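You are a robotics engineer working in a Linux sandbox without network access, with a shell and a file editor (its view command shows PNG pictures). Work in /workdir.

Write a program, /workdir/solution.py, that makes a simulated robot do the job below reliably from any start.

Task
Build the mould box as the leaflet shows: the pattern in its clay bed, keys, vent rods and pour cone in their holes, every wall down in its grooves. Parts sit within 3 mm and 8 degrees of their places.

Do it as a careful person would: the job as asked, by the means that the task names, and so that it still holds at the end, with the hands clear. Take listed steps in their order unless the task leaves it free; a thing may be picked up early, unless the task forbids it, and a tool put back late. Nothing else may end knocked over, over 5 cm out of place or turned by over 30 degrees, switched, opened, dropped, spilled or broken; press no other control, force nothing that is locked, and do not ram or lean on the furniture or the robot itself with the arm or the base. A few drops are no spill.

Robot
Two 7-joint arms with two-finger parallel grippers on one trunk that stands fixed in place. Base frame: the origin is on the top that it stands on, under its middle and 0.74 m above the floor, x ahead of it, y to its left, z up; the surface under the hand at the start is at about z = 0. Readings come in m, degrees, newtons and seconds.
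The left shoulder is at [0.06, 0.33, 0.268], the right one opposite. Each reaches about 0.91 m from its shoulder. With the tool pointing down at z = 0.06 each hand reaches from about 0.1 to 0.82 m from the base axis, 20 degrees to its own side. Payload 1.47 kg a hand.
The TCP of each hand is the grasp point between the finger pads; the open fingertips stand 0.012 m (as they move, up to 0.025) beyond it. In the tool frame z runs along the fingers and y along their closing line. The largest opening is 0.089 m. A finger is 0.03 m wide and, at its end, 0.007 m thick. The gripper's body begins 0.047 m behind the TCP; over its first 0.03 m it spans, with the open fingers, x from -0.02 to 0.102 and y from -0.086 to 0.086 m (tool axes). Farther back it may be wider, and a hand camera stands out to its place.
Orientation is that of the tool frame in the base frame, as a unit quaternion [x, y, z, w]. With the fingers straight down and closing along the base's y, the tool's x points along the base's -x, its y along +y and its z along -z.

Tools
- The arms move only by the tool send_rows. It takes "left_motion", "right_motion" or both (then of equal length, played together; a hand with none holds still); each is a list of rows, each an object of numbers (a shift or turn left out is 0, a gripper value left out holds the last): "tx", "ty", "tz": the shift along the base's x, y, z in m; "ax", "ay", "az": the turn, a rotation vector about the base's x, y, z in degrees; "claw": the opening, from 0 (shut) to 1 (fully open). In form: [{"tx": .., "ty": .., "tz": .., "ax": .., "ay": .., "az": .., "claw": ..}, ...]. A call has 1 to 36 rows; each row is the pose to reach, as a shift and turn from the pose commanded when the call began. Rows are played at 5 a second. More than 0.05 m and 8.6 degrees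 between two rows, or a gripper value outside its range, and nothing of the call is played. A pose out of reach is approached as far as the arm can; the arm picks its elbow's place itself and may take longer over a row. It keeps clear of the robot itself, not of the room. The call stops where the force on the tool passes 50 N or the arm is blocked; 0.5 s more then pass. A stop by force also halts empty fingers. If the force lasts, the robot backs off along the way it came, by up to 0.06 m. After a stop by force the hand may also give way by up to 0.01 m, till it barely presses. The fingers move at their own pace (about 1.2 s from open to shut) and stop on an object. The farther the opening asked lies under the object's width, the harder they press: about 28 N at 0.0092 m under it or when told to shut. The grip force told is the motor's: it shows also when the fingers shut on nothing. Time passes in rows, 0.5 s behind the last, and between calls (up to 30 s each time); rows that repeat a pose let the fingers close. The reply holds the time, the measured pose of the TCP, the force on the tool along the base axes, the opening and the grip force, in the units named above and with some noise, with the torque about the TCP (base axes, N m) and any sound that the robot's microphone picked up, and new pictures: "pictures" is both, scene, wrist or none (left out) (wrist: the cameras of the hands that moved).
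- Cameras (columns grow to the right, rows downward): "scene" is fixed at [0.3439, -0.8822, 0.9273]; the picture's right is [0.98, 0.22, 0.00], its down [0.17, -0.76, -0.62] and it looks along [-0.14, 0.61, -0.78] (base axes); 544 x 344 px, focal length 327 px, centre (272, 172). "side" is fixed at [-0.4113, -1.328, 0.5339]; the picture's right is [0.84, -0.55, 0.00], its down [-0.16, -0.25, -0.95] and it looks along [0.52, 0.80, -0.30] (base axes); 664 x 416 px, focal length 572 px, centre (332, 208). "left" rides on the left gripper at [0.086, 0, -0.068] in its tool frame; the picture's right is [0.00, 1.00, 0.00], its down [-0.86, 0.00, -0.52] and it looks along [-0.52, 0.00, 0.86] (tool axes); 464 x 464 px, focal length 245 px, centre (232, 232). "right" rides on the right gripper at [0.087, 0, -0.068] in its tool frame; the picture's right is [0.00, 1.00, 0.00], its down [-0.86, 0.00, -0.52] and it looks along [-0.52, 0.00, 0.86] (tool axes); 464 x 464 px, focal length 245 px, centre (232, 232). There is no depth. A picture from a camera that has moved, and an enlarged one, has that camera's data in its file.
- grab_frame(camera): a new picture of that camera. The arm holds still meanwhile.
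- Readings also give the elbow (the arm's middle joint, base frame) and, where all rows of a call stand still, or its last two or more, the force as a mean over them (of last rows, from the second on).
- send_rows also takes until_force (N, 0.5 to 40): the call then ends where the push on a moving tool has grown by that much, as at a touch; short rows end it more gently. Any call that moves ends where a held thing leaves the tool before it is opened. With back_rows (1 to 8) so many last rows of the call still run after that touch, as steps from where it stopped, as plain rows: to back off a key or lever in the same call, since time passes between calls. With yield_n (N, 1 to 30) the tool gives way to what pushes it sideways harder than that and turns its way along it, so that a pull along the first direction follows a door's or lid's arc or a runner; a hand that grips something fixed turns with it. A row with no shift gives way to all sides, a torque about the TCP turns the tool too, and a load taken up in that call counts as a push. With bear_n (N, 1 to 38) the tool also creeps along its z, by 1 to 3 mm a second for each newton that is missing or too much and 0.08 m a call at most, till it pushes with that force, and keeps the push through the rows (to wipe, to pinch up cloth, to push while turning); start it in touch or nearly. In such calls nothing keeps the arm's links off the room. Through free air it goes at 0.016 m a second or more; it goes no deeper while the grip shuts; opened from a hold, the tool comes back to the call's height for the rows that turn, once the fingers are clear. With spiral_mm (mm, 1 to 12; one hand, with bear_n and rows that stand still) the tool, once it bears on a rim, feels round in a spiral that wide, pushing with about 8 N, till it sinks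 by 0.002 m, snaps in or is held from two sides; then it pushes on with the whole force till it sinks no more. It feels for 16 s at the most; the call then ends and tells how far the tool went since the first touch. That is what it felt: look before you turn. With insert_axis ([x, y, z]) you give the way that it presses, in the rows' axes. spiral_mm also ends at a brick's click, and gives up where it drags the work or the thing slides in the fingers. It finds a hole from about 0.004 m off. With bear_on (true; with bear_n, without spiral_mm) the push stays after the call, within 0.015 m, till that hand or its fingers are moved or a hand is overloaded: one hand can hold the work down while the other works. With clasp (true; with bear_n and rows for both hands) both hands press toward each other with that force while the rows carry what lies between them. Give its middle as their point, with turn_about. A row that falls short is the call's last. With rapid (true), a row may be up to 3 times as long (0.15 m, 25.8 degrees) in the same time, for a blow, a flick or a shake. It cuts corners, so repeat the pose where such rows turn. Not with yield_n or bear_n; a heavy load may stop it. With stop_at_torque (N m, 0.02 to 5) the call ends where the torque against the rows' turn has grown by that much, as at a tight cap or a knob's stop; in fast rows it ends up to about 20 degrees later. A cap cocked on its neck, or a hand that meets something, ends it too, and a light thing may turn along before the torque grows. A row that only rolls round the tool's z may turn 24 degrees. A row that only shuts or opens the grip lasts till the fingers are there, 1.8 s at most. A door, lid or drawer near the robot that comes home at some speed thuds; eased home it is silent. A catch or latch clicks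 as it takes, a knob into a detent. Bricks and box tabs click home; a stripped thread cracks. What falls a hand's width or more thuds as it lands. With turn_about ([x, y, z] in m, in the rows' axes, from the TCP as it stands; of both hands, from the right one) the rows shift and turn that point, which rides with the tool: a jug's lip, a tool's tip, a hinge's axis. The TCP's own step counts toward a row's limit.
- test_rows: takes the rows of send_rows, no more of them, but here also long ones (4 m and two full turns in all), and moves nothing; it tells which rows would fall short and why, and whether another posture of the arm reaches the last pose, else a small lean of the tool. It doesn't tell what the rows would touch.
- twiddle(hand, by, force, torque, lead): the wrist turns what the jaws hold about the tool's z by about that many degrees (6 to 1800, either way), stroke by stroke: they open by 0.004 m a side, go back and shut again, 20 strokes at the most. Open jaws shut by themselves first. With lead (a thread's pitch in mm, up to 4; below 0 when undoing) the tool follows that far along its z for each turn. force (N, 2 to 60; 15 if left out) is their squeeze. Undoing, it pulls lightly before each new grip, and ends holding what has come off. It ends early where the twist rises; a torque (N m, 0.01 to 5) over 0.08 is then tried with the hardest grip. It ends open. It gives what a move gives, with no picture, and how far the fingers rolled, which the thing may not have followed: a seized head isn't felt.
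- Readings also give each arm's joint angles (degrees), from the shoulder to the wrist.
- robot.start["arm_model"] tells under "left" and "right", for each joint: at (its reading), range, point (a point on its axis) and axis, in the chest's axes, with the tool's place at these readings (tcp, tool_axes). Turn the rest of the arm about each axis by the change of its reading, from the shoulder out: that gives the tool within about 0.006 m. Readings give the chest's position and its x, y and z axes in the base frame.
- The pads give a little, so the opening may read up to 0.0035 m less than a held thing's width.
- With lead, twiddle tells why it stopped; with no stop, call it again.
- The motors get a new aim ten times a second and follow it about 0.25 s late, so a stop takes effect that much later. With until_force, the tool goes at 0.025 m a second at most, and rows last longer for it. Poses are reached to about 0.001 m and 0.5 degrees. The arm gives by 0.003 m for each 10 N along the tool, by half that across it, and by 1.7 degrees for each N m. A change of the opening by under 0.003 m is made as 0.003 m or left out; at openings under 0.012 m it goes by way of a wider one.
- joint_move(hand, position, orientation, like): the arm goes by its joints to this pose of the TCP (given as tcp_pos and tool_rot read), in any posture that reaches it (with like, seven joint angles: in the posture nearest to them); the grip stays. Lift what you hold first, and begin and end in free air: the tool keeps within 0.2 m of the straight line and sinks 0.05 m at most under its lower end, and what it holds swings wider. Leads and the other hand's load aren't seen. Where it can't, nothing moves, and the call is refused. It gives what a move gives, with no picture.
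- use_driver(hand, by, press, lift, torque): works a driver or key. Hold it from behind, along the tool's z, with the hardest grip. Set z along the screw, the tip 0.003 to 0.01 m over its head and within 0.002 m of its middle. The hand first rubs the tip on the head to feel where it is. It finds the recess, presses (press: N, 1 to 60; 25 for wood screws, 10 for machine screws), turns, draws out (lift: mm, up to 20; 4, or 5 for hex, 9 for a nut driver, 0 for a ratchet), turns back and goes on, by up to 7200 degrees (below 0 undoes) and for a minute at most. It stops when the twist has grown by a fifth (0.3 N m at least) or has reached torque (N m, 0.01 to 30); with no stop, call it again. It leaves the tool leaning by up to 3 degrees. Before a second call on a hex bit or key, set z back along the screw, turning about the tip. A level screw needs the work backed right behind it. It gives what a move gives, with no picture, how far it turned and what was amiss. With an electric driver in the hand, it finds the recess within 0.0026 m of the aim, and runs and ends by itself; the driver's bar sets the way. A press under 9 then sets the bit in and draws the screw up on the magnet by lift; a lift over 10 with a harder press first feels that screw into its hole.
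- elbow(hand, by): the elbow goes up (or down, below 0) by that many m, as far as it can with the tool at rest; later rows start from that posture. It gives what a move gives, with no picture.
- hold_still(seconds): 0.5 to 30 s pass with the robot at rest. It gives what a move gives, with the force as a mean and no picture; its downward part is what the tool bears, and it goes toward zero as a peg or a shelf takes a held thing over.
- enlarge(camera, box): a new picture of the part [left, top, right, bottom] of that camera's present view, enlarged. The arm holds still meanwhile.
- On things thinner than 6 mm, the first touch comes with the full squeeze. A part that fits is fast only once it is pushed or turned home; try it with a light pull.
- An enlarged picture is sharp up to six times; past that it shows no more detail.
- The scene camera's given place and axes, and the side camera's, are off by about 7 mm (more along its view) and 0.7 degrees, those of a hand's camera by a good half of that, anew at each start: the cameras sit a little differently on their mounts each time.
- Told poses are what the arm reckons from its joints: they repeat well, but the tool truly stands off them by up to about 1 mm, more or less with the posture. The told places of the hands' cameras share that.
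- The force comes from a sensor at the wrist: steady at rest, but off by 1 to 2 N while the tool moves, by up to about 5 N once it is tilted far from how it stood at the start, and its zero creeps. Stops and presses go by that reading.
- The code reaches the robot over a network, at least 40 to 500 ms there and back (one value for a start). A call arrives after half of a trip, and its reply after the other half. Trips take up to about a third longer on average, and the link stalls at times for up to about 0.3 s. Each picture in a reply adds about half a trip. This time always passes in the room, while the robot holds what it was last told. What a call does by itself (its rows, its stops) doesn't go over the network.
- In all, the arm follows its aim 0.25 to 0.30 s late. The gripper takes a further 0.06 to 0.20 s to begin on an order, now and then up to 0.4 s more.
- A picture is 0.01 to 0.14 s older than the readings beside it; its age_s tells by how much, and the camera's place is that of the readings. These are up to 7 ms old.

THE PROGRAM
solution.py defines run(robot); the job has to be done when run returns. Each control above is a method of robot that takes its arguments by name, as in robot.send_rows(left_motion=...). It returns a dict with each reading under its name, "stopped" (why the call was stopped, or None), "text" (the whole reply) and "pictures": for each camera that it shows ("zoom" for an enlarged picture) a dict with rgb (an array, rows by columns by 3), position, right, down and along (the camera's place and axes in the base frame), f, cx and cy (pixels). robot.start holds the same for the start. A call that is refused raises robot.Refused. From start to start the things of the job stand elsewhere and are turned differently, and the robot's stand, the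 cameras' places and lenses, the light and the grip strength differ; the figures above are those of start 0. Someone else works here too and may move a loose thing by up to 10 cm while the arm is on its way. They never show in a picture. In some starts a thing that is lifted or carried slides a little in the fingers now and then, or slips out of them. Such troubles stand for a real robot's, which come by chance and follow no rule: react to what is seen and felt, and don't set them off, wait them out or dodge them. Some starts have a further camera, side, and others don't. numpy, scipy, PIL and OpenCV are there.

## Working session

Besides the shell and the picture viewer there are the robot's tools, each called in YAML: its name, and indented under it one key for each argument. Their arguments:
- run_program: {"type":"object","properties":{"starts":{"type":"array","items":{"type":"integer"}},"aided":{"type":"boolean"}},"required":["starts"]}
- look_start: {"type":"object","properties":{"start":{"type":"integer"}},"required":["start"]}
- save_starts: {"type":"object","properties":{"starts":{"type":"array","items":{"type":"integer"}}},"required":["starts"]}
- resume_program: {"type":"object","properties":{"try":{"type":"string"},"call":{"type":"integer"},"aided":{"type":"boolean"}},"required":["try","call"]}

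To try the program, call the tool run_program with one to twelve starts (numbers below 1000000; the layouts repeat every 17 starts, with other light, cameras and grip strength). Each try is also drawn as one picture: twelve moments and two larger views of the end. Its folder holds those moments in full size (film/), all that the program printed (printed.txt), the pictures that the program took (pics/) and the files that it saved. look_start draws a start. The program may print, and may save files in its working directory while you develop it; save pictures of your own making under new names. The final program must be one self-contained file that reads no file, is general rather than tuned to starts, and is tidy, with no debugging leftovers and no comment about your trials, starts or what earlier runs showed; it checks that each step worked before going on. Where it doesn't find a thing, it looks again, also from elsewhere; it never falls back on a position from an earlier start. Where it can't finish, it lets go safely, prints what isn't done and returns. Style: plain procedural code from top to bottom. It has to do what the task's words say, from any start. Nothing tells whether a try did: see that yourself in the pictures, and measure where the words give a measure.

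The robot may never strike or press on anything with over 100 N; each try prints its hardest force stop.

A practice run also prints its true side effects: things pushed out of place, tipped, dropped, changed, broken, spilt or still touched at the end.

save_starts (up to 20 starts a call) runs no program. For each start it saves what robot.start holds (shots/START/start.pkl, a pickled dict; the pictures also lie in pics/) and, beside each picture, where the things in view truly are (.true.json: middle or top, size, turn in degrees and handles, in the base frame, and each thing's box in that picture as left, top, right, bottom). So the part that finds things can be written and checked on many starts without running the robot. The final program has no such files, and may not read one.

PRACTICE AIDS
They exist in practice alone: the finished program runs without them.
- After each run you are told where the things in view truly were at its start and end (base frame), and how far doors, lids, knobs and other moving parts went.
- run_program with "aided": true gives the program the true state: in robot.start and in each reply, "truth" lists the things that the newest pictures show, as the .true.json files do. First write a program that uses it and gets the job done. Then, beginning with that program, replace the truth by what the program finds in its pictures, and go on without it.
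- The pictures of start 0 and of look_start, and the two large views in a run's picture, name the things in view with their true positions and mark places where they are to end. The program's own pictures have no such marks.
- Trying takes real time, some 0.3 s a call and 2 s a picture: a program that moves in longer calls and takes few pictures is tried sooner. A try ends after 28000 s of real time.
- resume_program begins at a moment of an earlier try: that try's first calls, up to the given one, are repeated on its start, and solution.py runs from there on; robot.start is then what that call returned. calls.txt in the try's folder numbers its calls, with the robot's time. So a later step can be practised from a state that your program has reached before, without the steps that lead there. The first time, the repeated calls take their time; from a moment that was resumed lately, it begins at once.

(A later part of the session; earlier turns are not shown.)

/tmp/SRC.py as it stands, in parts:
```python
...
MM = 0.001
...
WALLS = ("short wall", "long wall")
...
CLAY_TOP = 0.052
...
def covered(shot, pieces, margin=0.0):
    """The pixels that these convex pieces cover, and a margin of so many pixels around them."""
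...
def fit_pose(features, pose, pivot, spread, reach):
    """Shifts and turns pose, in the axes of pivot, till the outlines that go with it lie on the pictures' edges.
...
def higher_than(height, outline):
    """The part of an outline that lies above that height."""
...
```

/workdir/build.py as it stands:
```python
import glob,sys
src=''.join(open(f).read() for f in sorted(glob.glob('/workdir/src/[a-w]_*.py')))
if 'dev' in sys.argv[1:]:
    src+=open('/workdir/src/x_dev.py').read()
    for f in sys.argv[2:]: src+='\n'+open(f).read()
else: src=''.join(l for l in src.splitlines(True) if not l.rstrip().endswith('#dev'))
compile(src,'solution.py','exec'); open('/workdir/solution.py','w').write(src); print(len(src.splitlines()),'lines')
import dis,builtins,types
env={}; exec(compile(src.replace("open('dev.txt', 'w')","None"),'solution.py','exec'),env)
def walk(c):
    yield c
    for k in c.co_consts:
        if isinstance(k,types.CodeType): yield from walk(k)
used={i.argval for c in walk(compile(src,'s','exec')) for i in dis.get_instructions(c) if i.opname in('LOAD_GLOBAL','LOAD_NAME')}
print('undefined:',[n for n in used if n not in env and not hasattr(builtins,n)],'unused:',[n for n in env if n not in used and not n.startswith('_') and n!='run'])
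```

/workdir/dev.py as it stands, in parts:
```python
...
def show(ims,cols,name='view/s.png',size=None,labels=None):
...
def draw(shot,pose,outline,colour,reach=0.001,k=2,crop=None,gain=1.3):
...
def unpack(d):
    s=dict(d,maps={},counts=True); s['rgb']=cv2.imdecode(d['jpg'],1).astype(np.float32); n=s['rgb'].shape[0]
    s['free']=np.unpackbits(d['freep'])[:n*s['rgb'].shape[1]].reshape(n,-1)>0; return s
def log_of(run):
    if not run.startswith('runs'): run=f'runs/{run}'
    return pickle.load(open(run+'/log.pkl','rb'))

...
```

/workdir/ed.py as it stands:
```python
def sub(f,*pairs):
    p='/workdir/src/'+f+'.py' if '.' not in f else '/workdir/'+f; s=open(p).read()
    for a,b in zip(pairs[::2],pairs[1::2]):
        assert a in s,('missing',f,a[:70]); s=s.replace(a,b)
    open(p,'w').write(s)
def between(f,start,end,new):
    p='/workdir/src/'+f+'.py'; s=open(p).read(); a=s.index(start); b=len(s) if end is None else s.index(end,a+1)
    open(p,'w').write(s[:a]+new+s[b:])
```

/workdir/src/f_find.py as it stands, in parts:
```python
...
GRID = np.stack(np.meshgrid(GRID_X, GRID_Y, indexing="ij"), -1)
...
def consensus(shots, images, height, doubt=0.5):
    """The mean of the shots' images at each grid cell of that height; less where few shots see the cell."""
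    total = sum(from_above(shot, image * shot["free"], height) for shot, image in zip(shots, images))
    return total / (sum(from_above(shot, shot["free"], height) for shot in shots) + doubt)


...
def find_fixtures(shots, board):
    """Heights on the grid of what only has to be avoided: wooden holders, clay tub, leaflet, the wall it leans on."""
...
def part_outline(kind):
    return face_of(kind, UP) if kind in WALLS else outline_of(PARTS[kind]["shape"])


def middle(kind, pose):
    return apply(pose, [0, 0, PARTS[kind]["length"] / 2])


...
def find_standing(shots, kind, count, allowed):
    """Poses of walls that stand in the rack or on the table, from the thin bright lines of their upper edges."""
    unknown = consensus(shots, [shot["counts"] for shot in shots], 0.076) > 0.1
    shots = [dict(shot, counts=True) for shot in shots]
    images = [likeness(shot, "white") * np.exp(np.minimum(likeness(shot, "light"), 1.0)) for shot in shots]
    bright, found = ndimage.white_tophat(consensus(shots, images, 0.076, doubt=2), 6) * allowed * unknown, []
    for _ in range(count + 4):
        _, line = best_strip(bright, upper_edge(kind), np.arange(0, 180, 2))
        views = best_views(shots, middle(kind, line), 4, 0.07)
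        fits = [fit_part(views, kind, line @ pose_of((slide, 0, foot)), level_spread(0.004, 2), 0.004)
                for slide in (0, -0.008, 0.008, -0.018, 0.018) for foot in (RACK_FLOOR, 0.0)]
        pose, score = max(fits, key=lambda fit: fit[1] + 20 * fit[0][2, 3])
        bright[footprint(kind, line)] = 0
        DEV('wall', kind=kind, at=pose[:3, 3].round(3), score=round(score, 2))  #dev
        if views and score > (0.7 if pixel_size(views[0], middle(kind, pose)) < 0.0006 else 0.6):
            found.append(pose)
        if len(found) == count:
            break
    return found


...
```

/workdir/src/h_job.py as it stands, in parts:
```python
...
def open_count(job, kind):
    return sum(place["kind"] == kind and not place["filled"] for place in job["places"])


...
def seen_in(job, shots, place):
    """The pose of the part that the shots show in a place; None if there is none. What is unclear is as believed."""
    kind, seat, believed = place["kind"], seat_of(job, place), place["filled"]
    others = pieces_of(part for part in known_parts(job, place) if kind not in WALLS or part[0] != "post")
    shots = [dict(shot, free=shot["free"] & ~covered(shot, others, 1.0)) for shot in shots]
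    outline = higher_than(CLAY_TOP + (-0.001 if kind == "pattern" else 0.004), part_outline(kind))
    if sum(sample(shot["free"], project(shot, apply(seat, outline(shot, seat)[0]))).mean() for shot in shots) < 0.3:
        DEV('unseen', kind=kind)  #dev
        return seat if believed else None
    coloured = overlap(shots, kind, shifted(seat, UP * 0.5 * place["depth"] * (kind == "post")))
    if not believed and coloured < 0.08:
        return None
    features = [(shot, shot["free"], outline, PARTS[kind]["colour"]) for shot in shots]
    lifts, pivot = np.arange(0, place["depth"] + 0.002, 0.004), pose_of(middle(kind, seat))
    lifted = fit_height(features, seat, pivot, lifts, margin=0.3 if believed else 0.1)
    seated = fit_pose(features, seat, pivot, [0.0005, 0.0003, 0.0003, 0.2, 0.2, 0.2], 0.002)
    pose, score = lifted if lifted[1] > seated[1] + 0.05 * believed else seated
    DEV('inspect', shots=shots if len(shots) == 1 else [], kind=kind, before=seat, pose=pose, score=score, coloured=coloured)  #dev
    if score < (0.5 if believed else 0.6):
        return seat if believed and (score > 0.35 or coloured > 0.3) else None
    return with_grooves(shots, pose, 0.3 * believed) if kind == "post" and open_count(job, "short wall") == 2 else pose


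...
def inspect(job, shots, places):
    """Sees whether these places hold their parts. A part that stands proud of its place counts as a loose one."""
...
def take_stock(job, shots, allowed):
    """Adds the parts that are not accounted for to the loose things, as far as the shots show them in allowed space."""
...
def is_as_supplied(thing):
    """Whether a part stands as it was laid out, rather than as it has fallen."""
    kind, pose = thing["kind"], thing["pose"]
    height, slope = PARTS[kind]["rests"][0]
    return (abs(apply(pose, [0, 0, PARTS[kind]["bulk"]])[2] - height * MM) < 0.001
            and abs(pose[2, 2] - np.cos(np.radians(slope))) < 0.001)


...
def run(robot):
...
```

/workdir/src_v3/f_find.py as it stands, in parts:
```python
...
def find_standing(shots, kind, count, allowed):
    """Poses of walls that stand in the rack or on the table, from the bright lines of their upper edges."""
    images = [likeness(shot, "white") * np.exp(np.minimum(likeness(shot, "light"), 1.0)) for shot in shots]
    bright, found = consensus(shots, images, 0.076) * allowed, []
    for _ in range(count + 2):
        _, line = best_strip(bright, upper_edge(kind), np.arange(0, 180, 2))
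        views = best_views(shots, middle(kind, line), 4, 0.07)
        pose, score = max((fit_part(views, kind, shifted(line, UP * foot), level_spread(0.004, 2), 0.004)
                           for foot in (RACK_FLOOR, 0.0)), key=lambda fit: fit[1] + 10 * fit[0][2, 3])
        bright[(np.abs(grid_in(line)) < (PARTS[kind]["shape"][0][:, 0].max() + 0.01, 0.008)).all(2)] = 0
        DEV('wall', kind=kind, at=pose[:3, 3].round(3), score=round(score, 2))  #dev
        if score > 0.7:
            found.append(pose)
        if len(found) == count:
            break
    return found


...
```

```bash
cd /workdir && cat > t48.py <<'E'
import dev
from dev import *
ims=[]
def D(tag,**k):
    if tag in('wall','proud'): print('   ',tag,{a:b for a,b in k.items()})
dev.DEV=D
orig=dev.fit_height
def fh(features,pose,pivot,lifts,**k):
    P,q=orig(features,pose,pivot,lifts,**k)
    if features[0][3]=='red' and abs((P-pose)[2,3])>.004:
        print(q,fit_pose(features,pose,pivot,[0.0005,0.0003,0.0003,0.2,0.2,0.2],0.002)[1])
        if not ims:
          for s,u,o,c in features:
            s2=dict(s,rgb=s['rgb']*np.where(u,1,.6)[...,None].astype(np.float32))
            for X in (pose,P): ims.append(draw(s2,X,o(s,X),c,k=8,crop=3,gain=1.8))
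    return P,q
dev.fit_height=fh
L=log_of('031_start212')
for l in L:
    if l['tag']=='final':
        job=dict(l['state'],things=[])
        for p in job['places']: p['filled']=True
        inspect(job,[unpack(x) for x in l['shots']],job['places']); print(l['n'],sum(p['filled'] for p in job['places']))
show(ims,4,size=320)
for i,l in enumerate(L):
    if l['tag']=='study' and l['n']==602:
        job=dict(l['state']); point=middle(l['kind'],l['before'])
        print([(t['kind'],t['pose'][:3,3].round(3)) for t in job['things']])
        take_stock(job,[unpack(x) for x in l['shots']],(np.linalg.norm(GRID-point[:2],axis=2)<.18)&(H<.03))
    if l['tag']=='stations' and l['n'] in(297,707):
        job=dict(l['state'],things=[]); shots=[unpack(x) for x in l['shots']]; H=find_fixtures(shots,job['board'])
        for p in job['places']: p['filled']=p['kind'] not in WALLS
        t=time.time(); print(l['n']); take_stock(job,shots,H<.03); print(time.time()-t)
E
OMP_NUM_THREADS=1 python3 t48.py
```

```text
0.6146318718033321 0.0
    proud {'kind': 'key'}
883 15
0.6427416923960207 0.0
    proud {'kind': 'key'}
1003 15
0.41568261384963984 0.0
1123 16
1243 16
0.6828233830542433 0.0
    proud {'kind': 'key'}
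1363 15
297
    wall {'kind': 'long wall', 'at': array([0.292, 0.355, 0.006]), 'score': 0.84}
    wall {'kind': 'long wall', 'at': array([0.257, 0.34 , 0.006]), 'score': 0.82}
    wall {'kind': 'short wall', 'at': array([0.22 , 0.325, 0.   ]), 'score': 0.97}
    wall {'kind': 'short wall', 'at': array([0.184, 0.312, 0.   ]), 'score': 0.94}
9.446074485778809
[('long wall', array([0.292, 0.355, 0.006])), ('long wall', array([0.255, 0.341, 0.   ])), ('short wall', array([ 0.186,  0.309, -0.   ]))]
    wall {'kind': 'short wall', 'at': array([0.233, 0.297, 0.006]), 'score': 0.57}
    wall {'kind': 'short wall', 'at': array([0.144, 0.286, 0.006]), 'score': 0.24}
    wall {'kind': 'short wall', 'at': array([0.148, 0.368, 0.006]), 'score': 0.22}
    wall {'kind': 'short wall', 'at': array([0.175, 0.376, 0.006]), 'score': 0.15}
    wall {'kind': 'short wall', 'at': array([0.14 , 0.324, 0.006]), 'score': 0.16}
707
    wall {'kind': 'long wall', 'at': array([0.257, 0.341, 0.006]), 'score': 0.84}
    wall {'kind': 'long wall', 'at': array([0.292, 0.356, 0.006]), 'score': 0.99}
    wall {'kind': 'short wall', 'at': array([0.221, 0.325, 0.006]), 'score': 0.98}
    wall {'kind': 'short wall', 'at': array([0.187, 0.31 , 0.006]), 'score': 0.89}
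6.457565069198608
```

View /workdir/view/s.png

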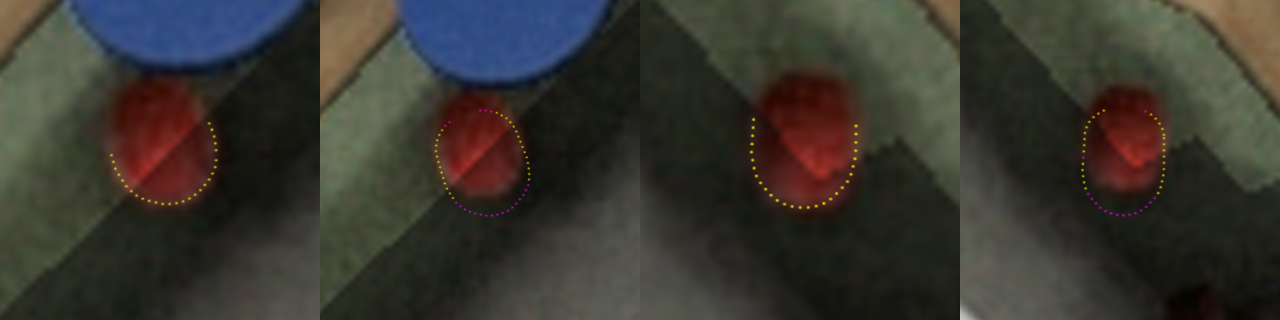

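```bash
cd /workdir && cat > p24.py <<'E'
from ed import *
sub('h_job','''    shots = [dict(shot, free=shot["free"] & ~covered(shot, others, 1.0)) for shot in shots]
    outline = higher_than(CLAY_TOP + (-0.001 if kind == "pattern" else 0.004), part_outline(kind))
''','''    lowest = CLAY_TOP + (-0.001 if kind == "pattern" else 0.004)
    others = [np.maximum(piece, (-np.inf, -np.inf, lowest)) for piece in others]
    shots = [dict(shot, free=shot["free"] & ~covered(shot, others, 1.0)) for shot in shots]
    outline = higher_than(lowest, part_outline(kind))
''')
sub('f_find','''    unknown = consensus(shots, [shot["counts"] for shot in shots], 0.076) > 0.1
''','',''' * allowed * unknown, []''',''' * allowed, []''')
E
python3 p24.py && OMP_NUM_THREADS=1 python3 - <<'E'
s=open('/workdir/t48.py').read().replace("show(ims,4,size=320)","")
exec(s)
E
cat > t49.py <<'E'
import dev
from dev import *
from multiprocessing import Pool
def one(run):
    try: L=log_of(run)
    except Exception: return ''
    out=''; st=None
    for i,l in enumerate(L):
        if l['tag']=='stations' and 'state' in l: st=l
        if st is None: continue
        if l['tag']=='study' and l['kind'] in WALLS or l['tag']=='survey' and (l is next(x for x in L if x['tag']=='survey') or open_count(l['state'],'post')==0):
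            job=dict(l['state']); job['places']=[dict(p) for p in job['places']]
            all_=[unpack(x) for x in st['shots']]; H=find_fixtures(all_,job['board'])
            if l['tag']=='study':
                old=[t for t in l['found'] if t['kind'] in WALLS]; job['things']=[t for t in job['things'] if not any(np.allclose(t['pose'],o['pose']) for o in old)]
                shots=[unpack(x) for x in l['shots']]; al=np.linalg.norm(GRID-middle(l['kind'],l['before'])[:2],axis=2)<.2
            else:
                old=[t for t in job['things'] if t['kind'] in WALLS]; job['things']=[t for t in job['things'] if t['kind'] not in WALLS]; shots=all_; al=True
            dev.find_coloured=lambda *a:[]
            new=take_stock(job,shots,al&(H<.03))
            d=[round(min([np.linalg.norm(middle(t['kind'],t['pose'])-middle(o['kind'],o['pose']))/MM for o in old if o['kind']==t['kind']],default=-1)) for t in new]
            out+=f"{run[5:]} {l['n']} {l['tag']} old {len(old)} new {len(new)} {d} odd {sum(not is_as_supplied(t) for t in old)}->{sum(not is_as_supplied(t) for t in new)}\n" if len(old)!=len(new) or max(d,default=0)>2 or l['tag']=='study' else '.'
    return out
if __name__=='__main__':
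    runs=sorted(glob.glob('runs/03[01]_*')+glob.glob('runs/02[467]_*'),reverse=True)
    with Pool(2) as p:
        for r in p.imap(one,runs): print(r,end='',flush=True)
E
time OMP_NUM_THREADS=1 python3 t49.py
```

```text
883 16
1003 16
1123 16
1243 16
1363 16
297
    wall {'kind': 'long wall', 'at': array([0.292, 0.355, 0.006]), 'score': 0.84}
    wall {'kind': 'long wall', 'at': array([0.257, 0.34 , 0.006]), 'score': 0.82}
    wall {'kind': 'short wall', 'at': array([0.22 , 0.325, 0.   ]), 'score': 0.97}
    wall {'kind': 'short wall', 'at': array([0.184, 0.312, 0.   ]), 'score': 0.94}
8.211075067520142
[('long wall', array([0.292, 0.355, 0.006])), ('long wall', array([0.255, 0.341, 0.   ])), ('short wall', array([ 0.186,  0.309, -0.   ]))]
    wall {'kind': 'short wall', 'at': array([0.221, 0.325, 0.006]), 'score': 0.78}
707
    wall {'kind': 'long wall', 'at': array([0.257, 0.341, 0.006]), 'score': 0.84}
    wall {'kind': 'long wall', 'at': array([0.292, 0.356, 0.006]), 'score': 0.99}
    wall {'kind': 'short wall', 'at': array([0.221, 0.325, 0.006]), 'score': 0.98}
    wall {'kind': 'short wall', 'at': array([0.187, 0.31 , 0.006]), 'score': 0.89}
8.601074934005737
.031_start212 602 study old 0 new 1 [-1] odd 0->0
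031_start212 707 survey old 4 new 4 [7, 0, 0, 0] odd 1->0
031_start212 779 study old 1 new 0 [] odd 0->0
......030_start212 106 survey old 3 new 3 [9, 0, 0] odd 2->2
030_start212 626 survey old 3 new 3 [0, 0, 646] odd 1->1
030_start212 644 study old 0 new 0 [] odd 0->0
030_start212 749 survey old 2 new 3 [2, 0, -1] odd 1->2
.030_start212 961 survey old 3 new 3 [0, 1, 445] odd 1->1
030_start212 1053 study old 0 new 0 [] odd 0->0
030_start212 1159 survey old 0 new 1 [-1] odd 0->1
030_start212 1265 survey old 1 new 1 [232] odd 0->0
...............026_start108 107 survey old 4 new 4 [1, 7, 11, 0] odd 2->0
026_start108 405 study old 1 new 0 [] odd 0->0
026_start108 477 study old 1 new 0 [] odd 0->0
.....024_start95 99 survey old 3 new 4 [0, 2, 35, 1] odd 1->0
...024_start90 99 survey old 4 new 4 [6, 0, 1, 2] odd 0->0
.024_start90 643 study old 1 new 0 [] odd 1->0
....
real	3m58.027s
user	7m41.854s
sys	0m2.810s
```

```bash
cd /workdir && sed -i "s/np.allclose(t\['pose'\],o\['pose'\])/np.linalg.norm(middle(t['kind'],t['pose'])-middle(o['kind'],o['pose']))<.015/" t49.py && sed -e "s/    runs=sorted.*/    runs=['runs\/031_start212','runs\/026_start108','runs\/024_start90']+sorted(glob.glob('runs\/02[0-35]_*'))/" -e "s/ or l\['tag'\]=='survey' and (.*):/:/" t49.py > t50.py && time OMP_NUM_THREADS=1 python3 t50.py
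```

```text
031_start212 602 study old 0 new 1 [-1] odd 0->0
031_start212 779 study old 1 new 1 [1] odd 0->0
026_start108 405 study old 1 new 1 [1] odd 0->0
026_start108 477 study old 1 new 1 [1] odd 0->0
024_start90 643 study old 1 new 1 [0] odd 1->1
real	0m10.075s
user	0m16.406s
sys	0m0.872s
```

```bash
cd /workdir && grep -B8 -A2 "trouble" runs/031_start140/dev.txt | cut -c1-190; grep -h "calibrated" runs/031_*/dev.txt; for r in runs/02[467]_* runs/031*; do echo -n "$(grep -c '\] spiral' $r/dev.txt)/$(grep -c '\] nudge' $r/dev.txt) "; done; echo; grep -B4 "\] spiral" runs/031_*/dev.txt | grep -v '!!' | cut -c6-190
```

```text
[236 t356] reached {'thin': False, 'met': False, 'height': -0.0}
[237 t358] gripped 0.0147 28.0 [-0.4, -0.2, 0.2] [0.1, 0.3, -0.1]
[243 t367] held [-0.2, 0.0, -0.4] [-0.0, 0.1, 0.0] q 0.95 true-est [0.8, -0.3, 0.0] tilt 0
[243 t367] board [-0.4, 0.4, 0.0] [0.0, 0.0, -0.1] q 0.99
[245 t372] put key short -0.3 [0.2, 0.4, -0.3] [-0.2, -0.1, 0.2] [0.2, 0.5, 0.5] 
[248 t375] inspect key [-0.4, 0.1, -1.0] [-0.0, -0.0, -0.0] q 1.00 true-est [1.0, -0.1, 1.5] tilt 0
[252 t375] plan key right cost 12.7 [0.59, 48.09, 0.03, 15.98, 55.0] -> [0.57, 43.68, 0.03, -103.68, -35.0] RELAY w 15+12 cpu 62
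[257 t389] check [-0.2, 0.8, 0.0] [-0.0, -0.0, 0.3] q 1.00 true-est [0.3, -0.1, -0.4] tilt 90
[260 t393] trouble {'text': 'key: the right arm fell short'}
[332 t471] locate {'scores': [0.97, 0.97, 0.09, 0.02]}
[366 t516] stations {}
[88 t106] calibrated {'hand': 'right', 'score': 0.9984, 'views': 3, 'mount': [2.5, 1.1, -1.2, 0.1, -0.3, 0.1]}
[107 t135] calibrated {'hand': 'left', 'score': 0.999, 'views': 3, 'mount': [0.3, -2.7, 3.8, 0.1, 0.0, 0.3]}
[87 t107] calibrated {'hand': 'right', 'score': 0.999, 'views': 3, 'mount': [1.2, -4.8, -3.9, 0.2, 0.3, -0.7]}
[107 t140] calibrated {'hand': 'left', 'score': 0.9907, 'views': 3, 'mount': [-1.2, 1.2, -1.3, -0.1, 0.2, 0.1]}
[87 t102] calibrated {'hand': 'right', 'score': 0.9961, 'views': 3, 'mount': [-4.7, -0.2, -4.8, -0.1, 0.1, -0.1]}
[106 t133] calibrated {'hand': 'left', 'score': 0.9965, 'views': 3, 'mount': [1.0, -0.6, -4.4, -0.2, -0.2, -0.1]}
2/0 0/0 1/0 1/0 1/2 0/0 1/0 1/0 0/0 2/0 1/9 2/0 0/0 1/2 2/0 1/0 2/2 1/0 2/0 1/2 0/1 0/0 0/0 0/1 0/2 0/0 0/1 1/0 2/0 
031_start141/dev.txt-[689 t1088] gripped 0.026 20.7 [-0.2, -0.3, 0.2] [-0.1, -0.0, 0.1]
031_start141/dev.txt-[695 t1098] held [-0.1, -0.2, 0.2] [-0.2, -0.2, -0.0] q 0.79 true-est [-0.1, -0.2, -0.3] tilt 180
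031_start141/dev.txt-[695 t1098] board [0.1, 0.4, 0.0] [0.0, 0.0, 0.4] q 0.72
031_start141/dev.txt-[697 t1102] put post short 11.2 [0.0, 0.2, 11.2] [-0.2, 0.0, -0.3] [-0.5, 0.2, 0.2] 
031_start141/dev.txt:[698 t1120] spiral post short -0.4 [-1.1, -2.0, -0.4] [1.2, -0.6, 0.4] [1.1, -0.1, 7.5] t: 1120.1

031_start212/dev.txt-[490 t761] gripped 0.026 22.0 [-0.1, -0.4, -0.2] [0.0, 0.1, 0.1]
031_start212/dev.txt-[496 t771] held [-0.7, 0.0, -1.1] [0.2, 0.2, 0.0] q 0.76 true-est [0.2, 0.3, 1.0] tilt 0
031_start212/dev.txt-[496 t771] board [0.3, 0.3, 0.0] [0.0, 0.0, 0.1] q 0.85
031_start212/dev.txt-[498 t775] put post short 9.9 [0.1, 0.0, 9.9] [-0.1, 0.2, -0.2] [-0.2, -0.5, -0.7] 
031_start212/dev.txt:[499 t793] spiral post short -1.7 [0.5, -0.8, -1.7] [0.3, 0.2, 0.1] [-3.3, 0.2, 8.4] t: 792.8

031_start212/dev.txt-[580 t912] held [0.3, -0.2, -0.5] [0.0, -0.0, -0.0] q 0.65 true-est [0.1, 0.7, -0.3] tilt 0
031_start212/dev.txt-[580 t912] board [0.6, -0.7, 0.0] [0.0, 0.0, 0.1] q 0.79
031_start212/dev.txt-[582 t916] put post short 13.6 [0.0, -0.6, 13.6] [0.0, 0.2, 0.1] [-0.7, -0.5, 0.1] 
031_start212/dev.txt:[583 t920] spiral post short -0.5 [1.6, -1.0, -0.5] [1.6, 0.2, 0.4] [-0.7, 0.0, 0.0] t: 920.2
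```

```bash
cd /workdir && python3 build.py && awk 'length>120' solution.py; grep -n -i "DEV\b\|#dev\|pickle\|open(\|truth\|traceback" solution.py; cp solution.py final_v3.py; cp -r src src_v7; cat chk.py t37.py; head -2 e028.txt
```

```text
1989 lines
undefined: [] unused: []
import numpy as np,sys
# board x y yaw | pattern | 4 keys | 2 rods | cone | 4 posts | 2 short | 1 long   (mm, from the end truth)
P=[[(-1,0)],[(40,36),(40,-36),(-40,40),(-40,-40)],[(-75,18),(-75,-18)],[(74,0)],[(100,62),(100,-62),(-100,62),(-100,-62)],[(100,0),(-100,0)],[(0,62),(0,-62)]]
N=[1,4,2,1,4,2,1]
for line in open(sys.argv[1]):
    v=list(map(float,line.split())); s,bx,by,yaw=v[:4]; q=np.reshape(v[4:],(-1,2))-(bx,by); best=None
    for dy in np.arange(-.5,.51,.1):
        a=np.radians(yaw+dy); loc=q@np.array([[np.cos(a),-np.sin(a)],[np.sin(a),np.cos(a)]]); e=[];i=0
        for pl,n in zip(P,N):
            d=np.linalg.norm(loc[i:i+n,None]-np.array(pl),axis=2); assert len(set(d.argmin(1)))==n; e+=list(d.min(1)); i+=n
        if best is None or np.square(e).sum()<np.square(best).sum(): best=e
    print(int(s),'largest offset %.1f mm'%max(best))
from dev import *
import json,re
# last pictures of a try: camera fitted on board and posts, then the height of each wall's top against its seat
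run,table=sys.argv[1:3]
for line in open(table):
    s,bx,by,yaw=map(float,line.split()[:4]); d=f'runs/{run}_start{int(s)}/pics'
    fs=sorted(glob.glob(d+'/*.png'),key=lambda f:int(re.findall(r'/(\d+)_',f)[-1]))[-3:]
    board=pose_of((bx*MM,by*MM,0),(0,0,yaw)); shots=[]
    places=[dict(kind=k,pose=pose_of(np.array(f)*MM,t),depth=dp*MM,filled=True) for k,f,t,dp in PLACES]
    job=dict(mount={h:np.eye(4) for h in HANDS},cast={h:np.zeros(2) for h in HANDS},now={h+'_gripper_width':FULL_OPENING for h in HANDS},things=[],places=places,board=board)
    cam=np.eye(4); cam[:3,:3]=Rotation.from_matrix(np.c_[[0,1,0],[-.86,0,-.52],[-.52,0,.86]]).as_matrix(); cam[:3,3]=(.0865,0,-.068)
    job['bracket']={h:inverse(cam) for h in HANDS}
    for f in fs:
        j=json.load(open(f[:-4]+'.json')); j['rgb']=np.asarray(Image.open(f).convert('RGB')); shots.append(make_shot(job,'left' if 'left' in f else 'right',j))
    job['cast'][shots[0]['hand']][:]=table_cast(shots)
    for shot in shots:
        for reach in (.008,.003):
            F=board_features(job,shot)+[(shot,shot['free'],(lambda sh,po,p=p:(lambda o:(apply(p['pose'],o[0]),o[1]))(face_of('post',UP)(sh,po@p['pose']))),'orange') for p in places[8:12]]
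            seen,q=fit_pose(F,board,board,[.005,.005,.005,.6,.6,.6],reach); shot['pose']=board@inverse(seen)@shot['pose']
    out=[]
    for p in places[12:]:
        seat=board@p['pose']; F=[(sh,sh['free'],part_outline(p['kind']),'white') for sh in shots]
        pose,q=max((fit_pose(F,shifted(seat,UP*z),pose_of(middle(p['kind'],seat)),[.0005,.0005,.004,0,1,0],.003) for z in (0,.004,.008)),key=lambda f:f[1])
        out.append('%+.1f mm %.1f deg (q %.2f)'%((middle(p['kind'],pose)-middle(p['kind'],seat))[2]/MM,gap_between(pose,seat)[1],q))
    print(int(s),'short',out[0],out[1],'| long',out[2],out[3])
200 244 -148 -89 244 -147 209 -189 281 -187 283 -107 203 -109 261 -72 224 -74 245 -222 308 -246 304 -46 179 -50 185 -250 246 -248 242 -48 306 -146
201 235 -18 -92 235 -16 276 21 198 -57 270 -59 197 23 255 57 219 58 233 -92 176 84 169 -116 294 -120 300 80 231 -118 238 82 297 -21
```

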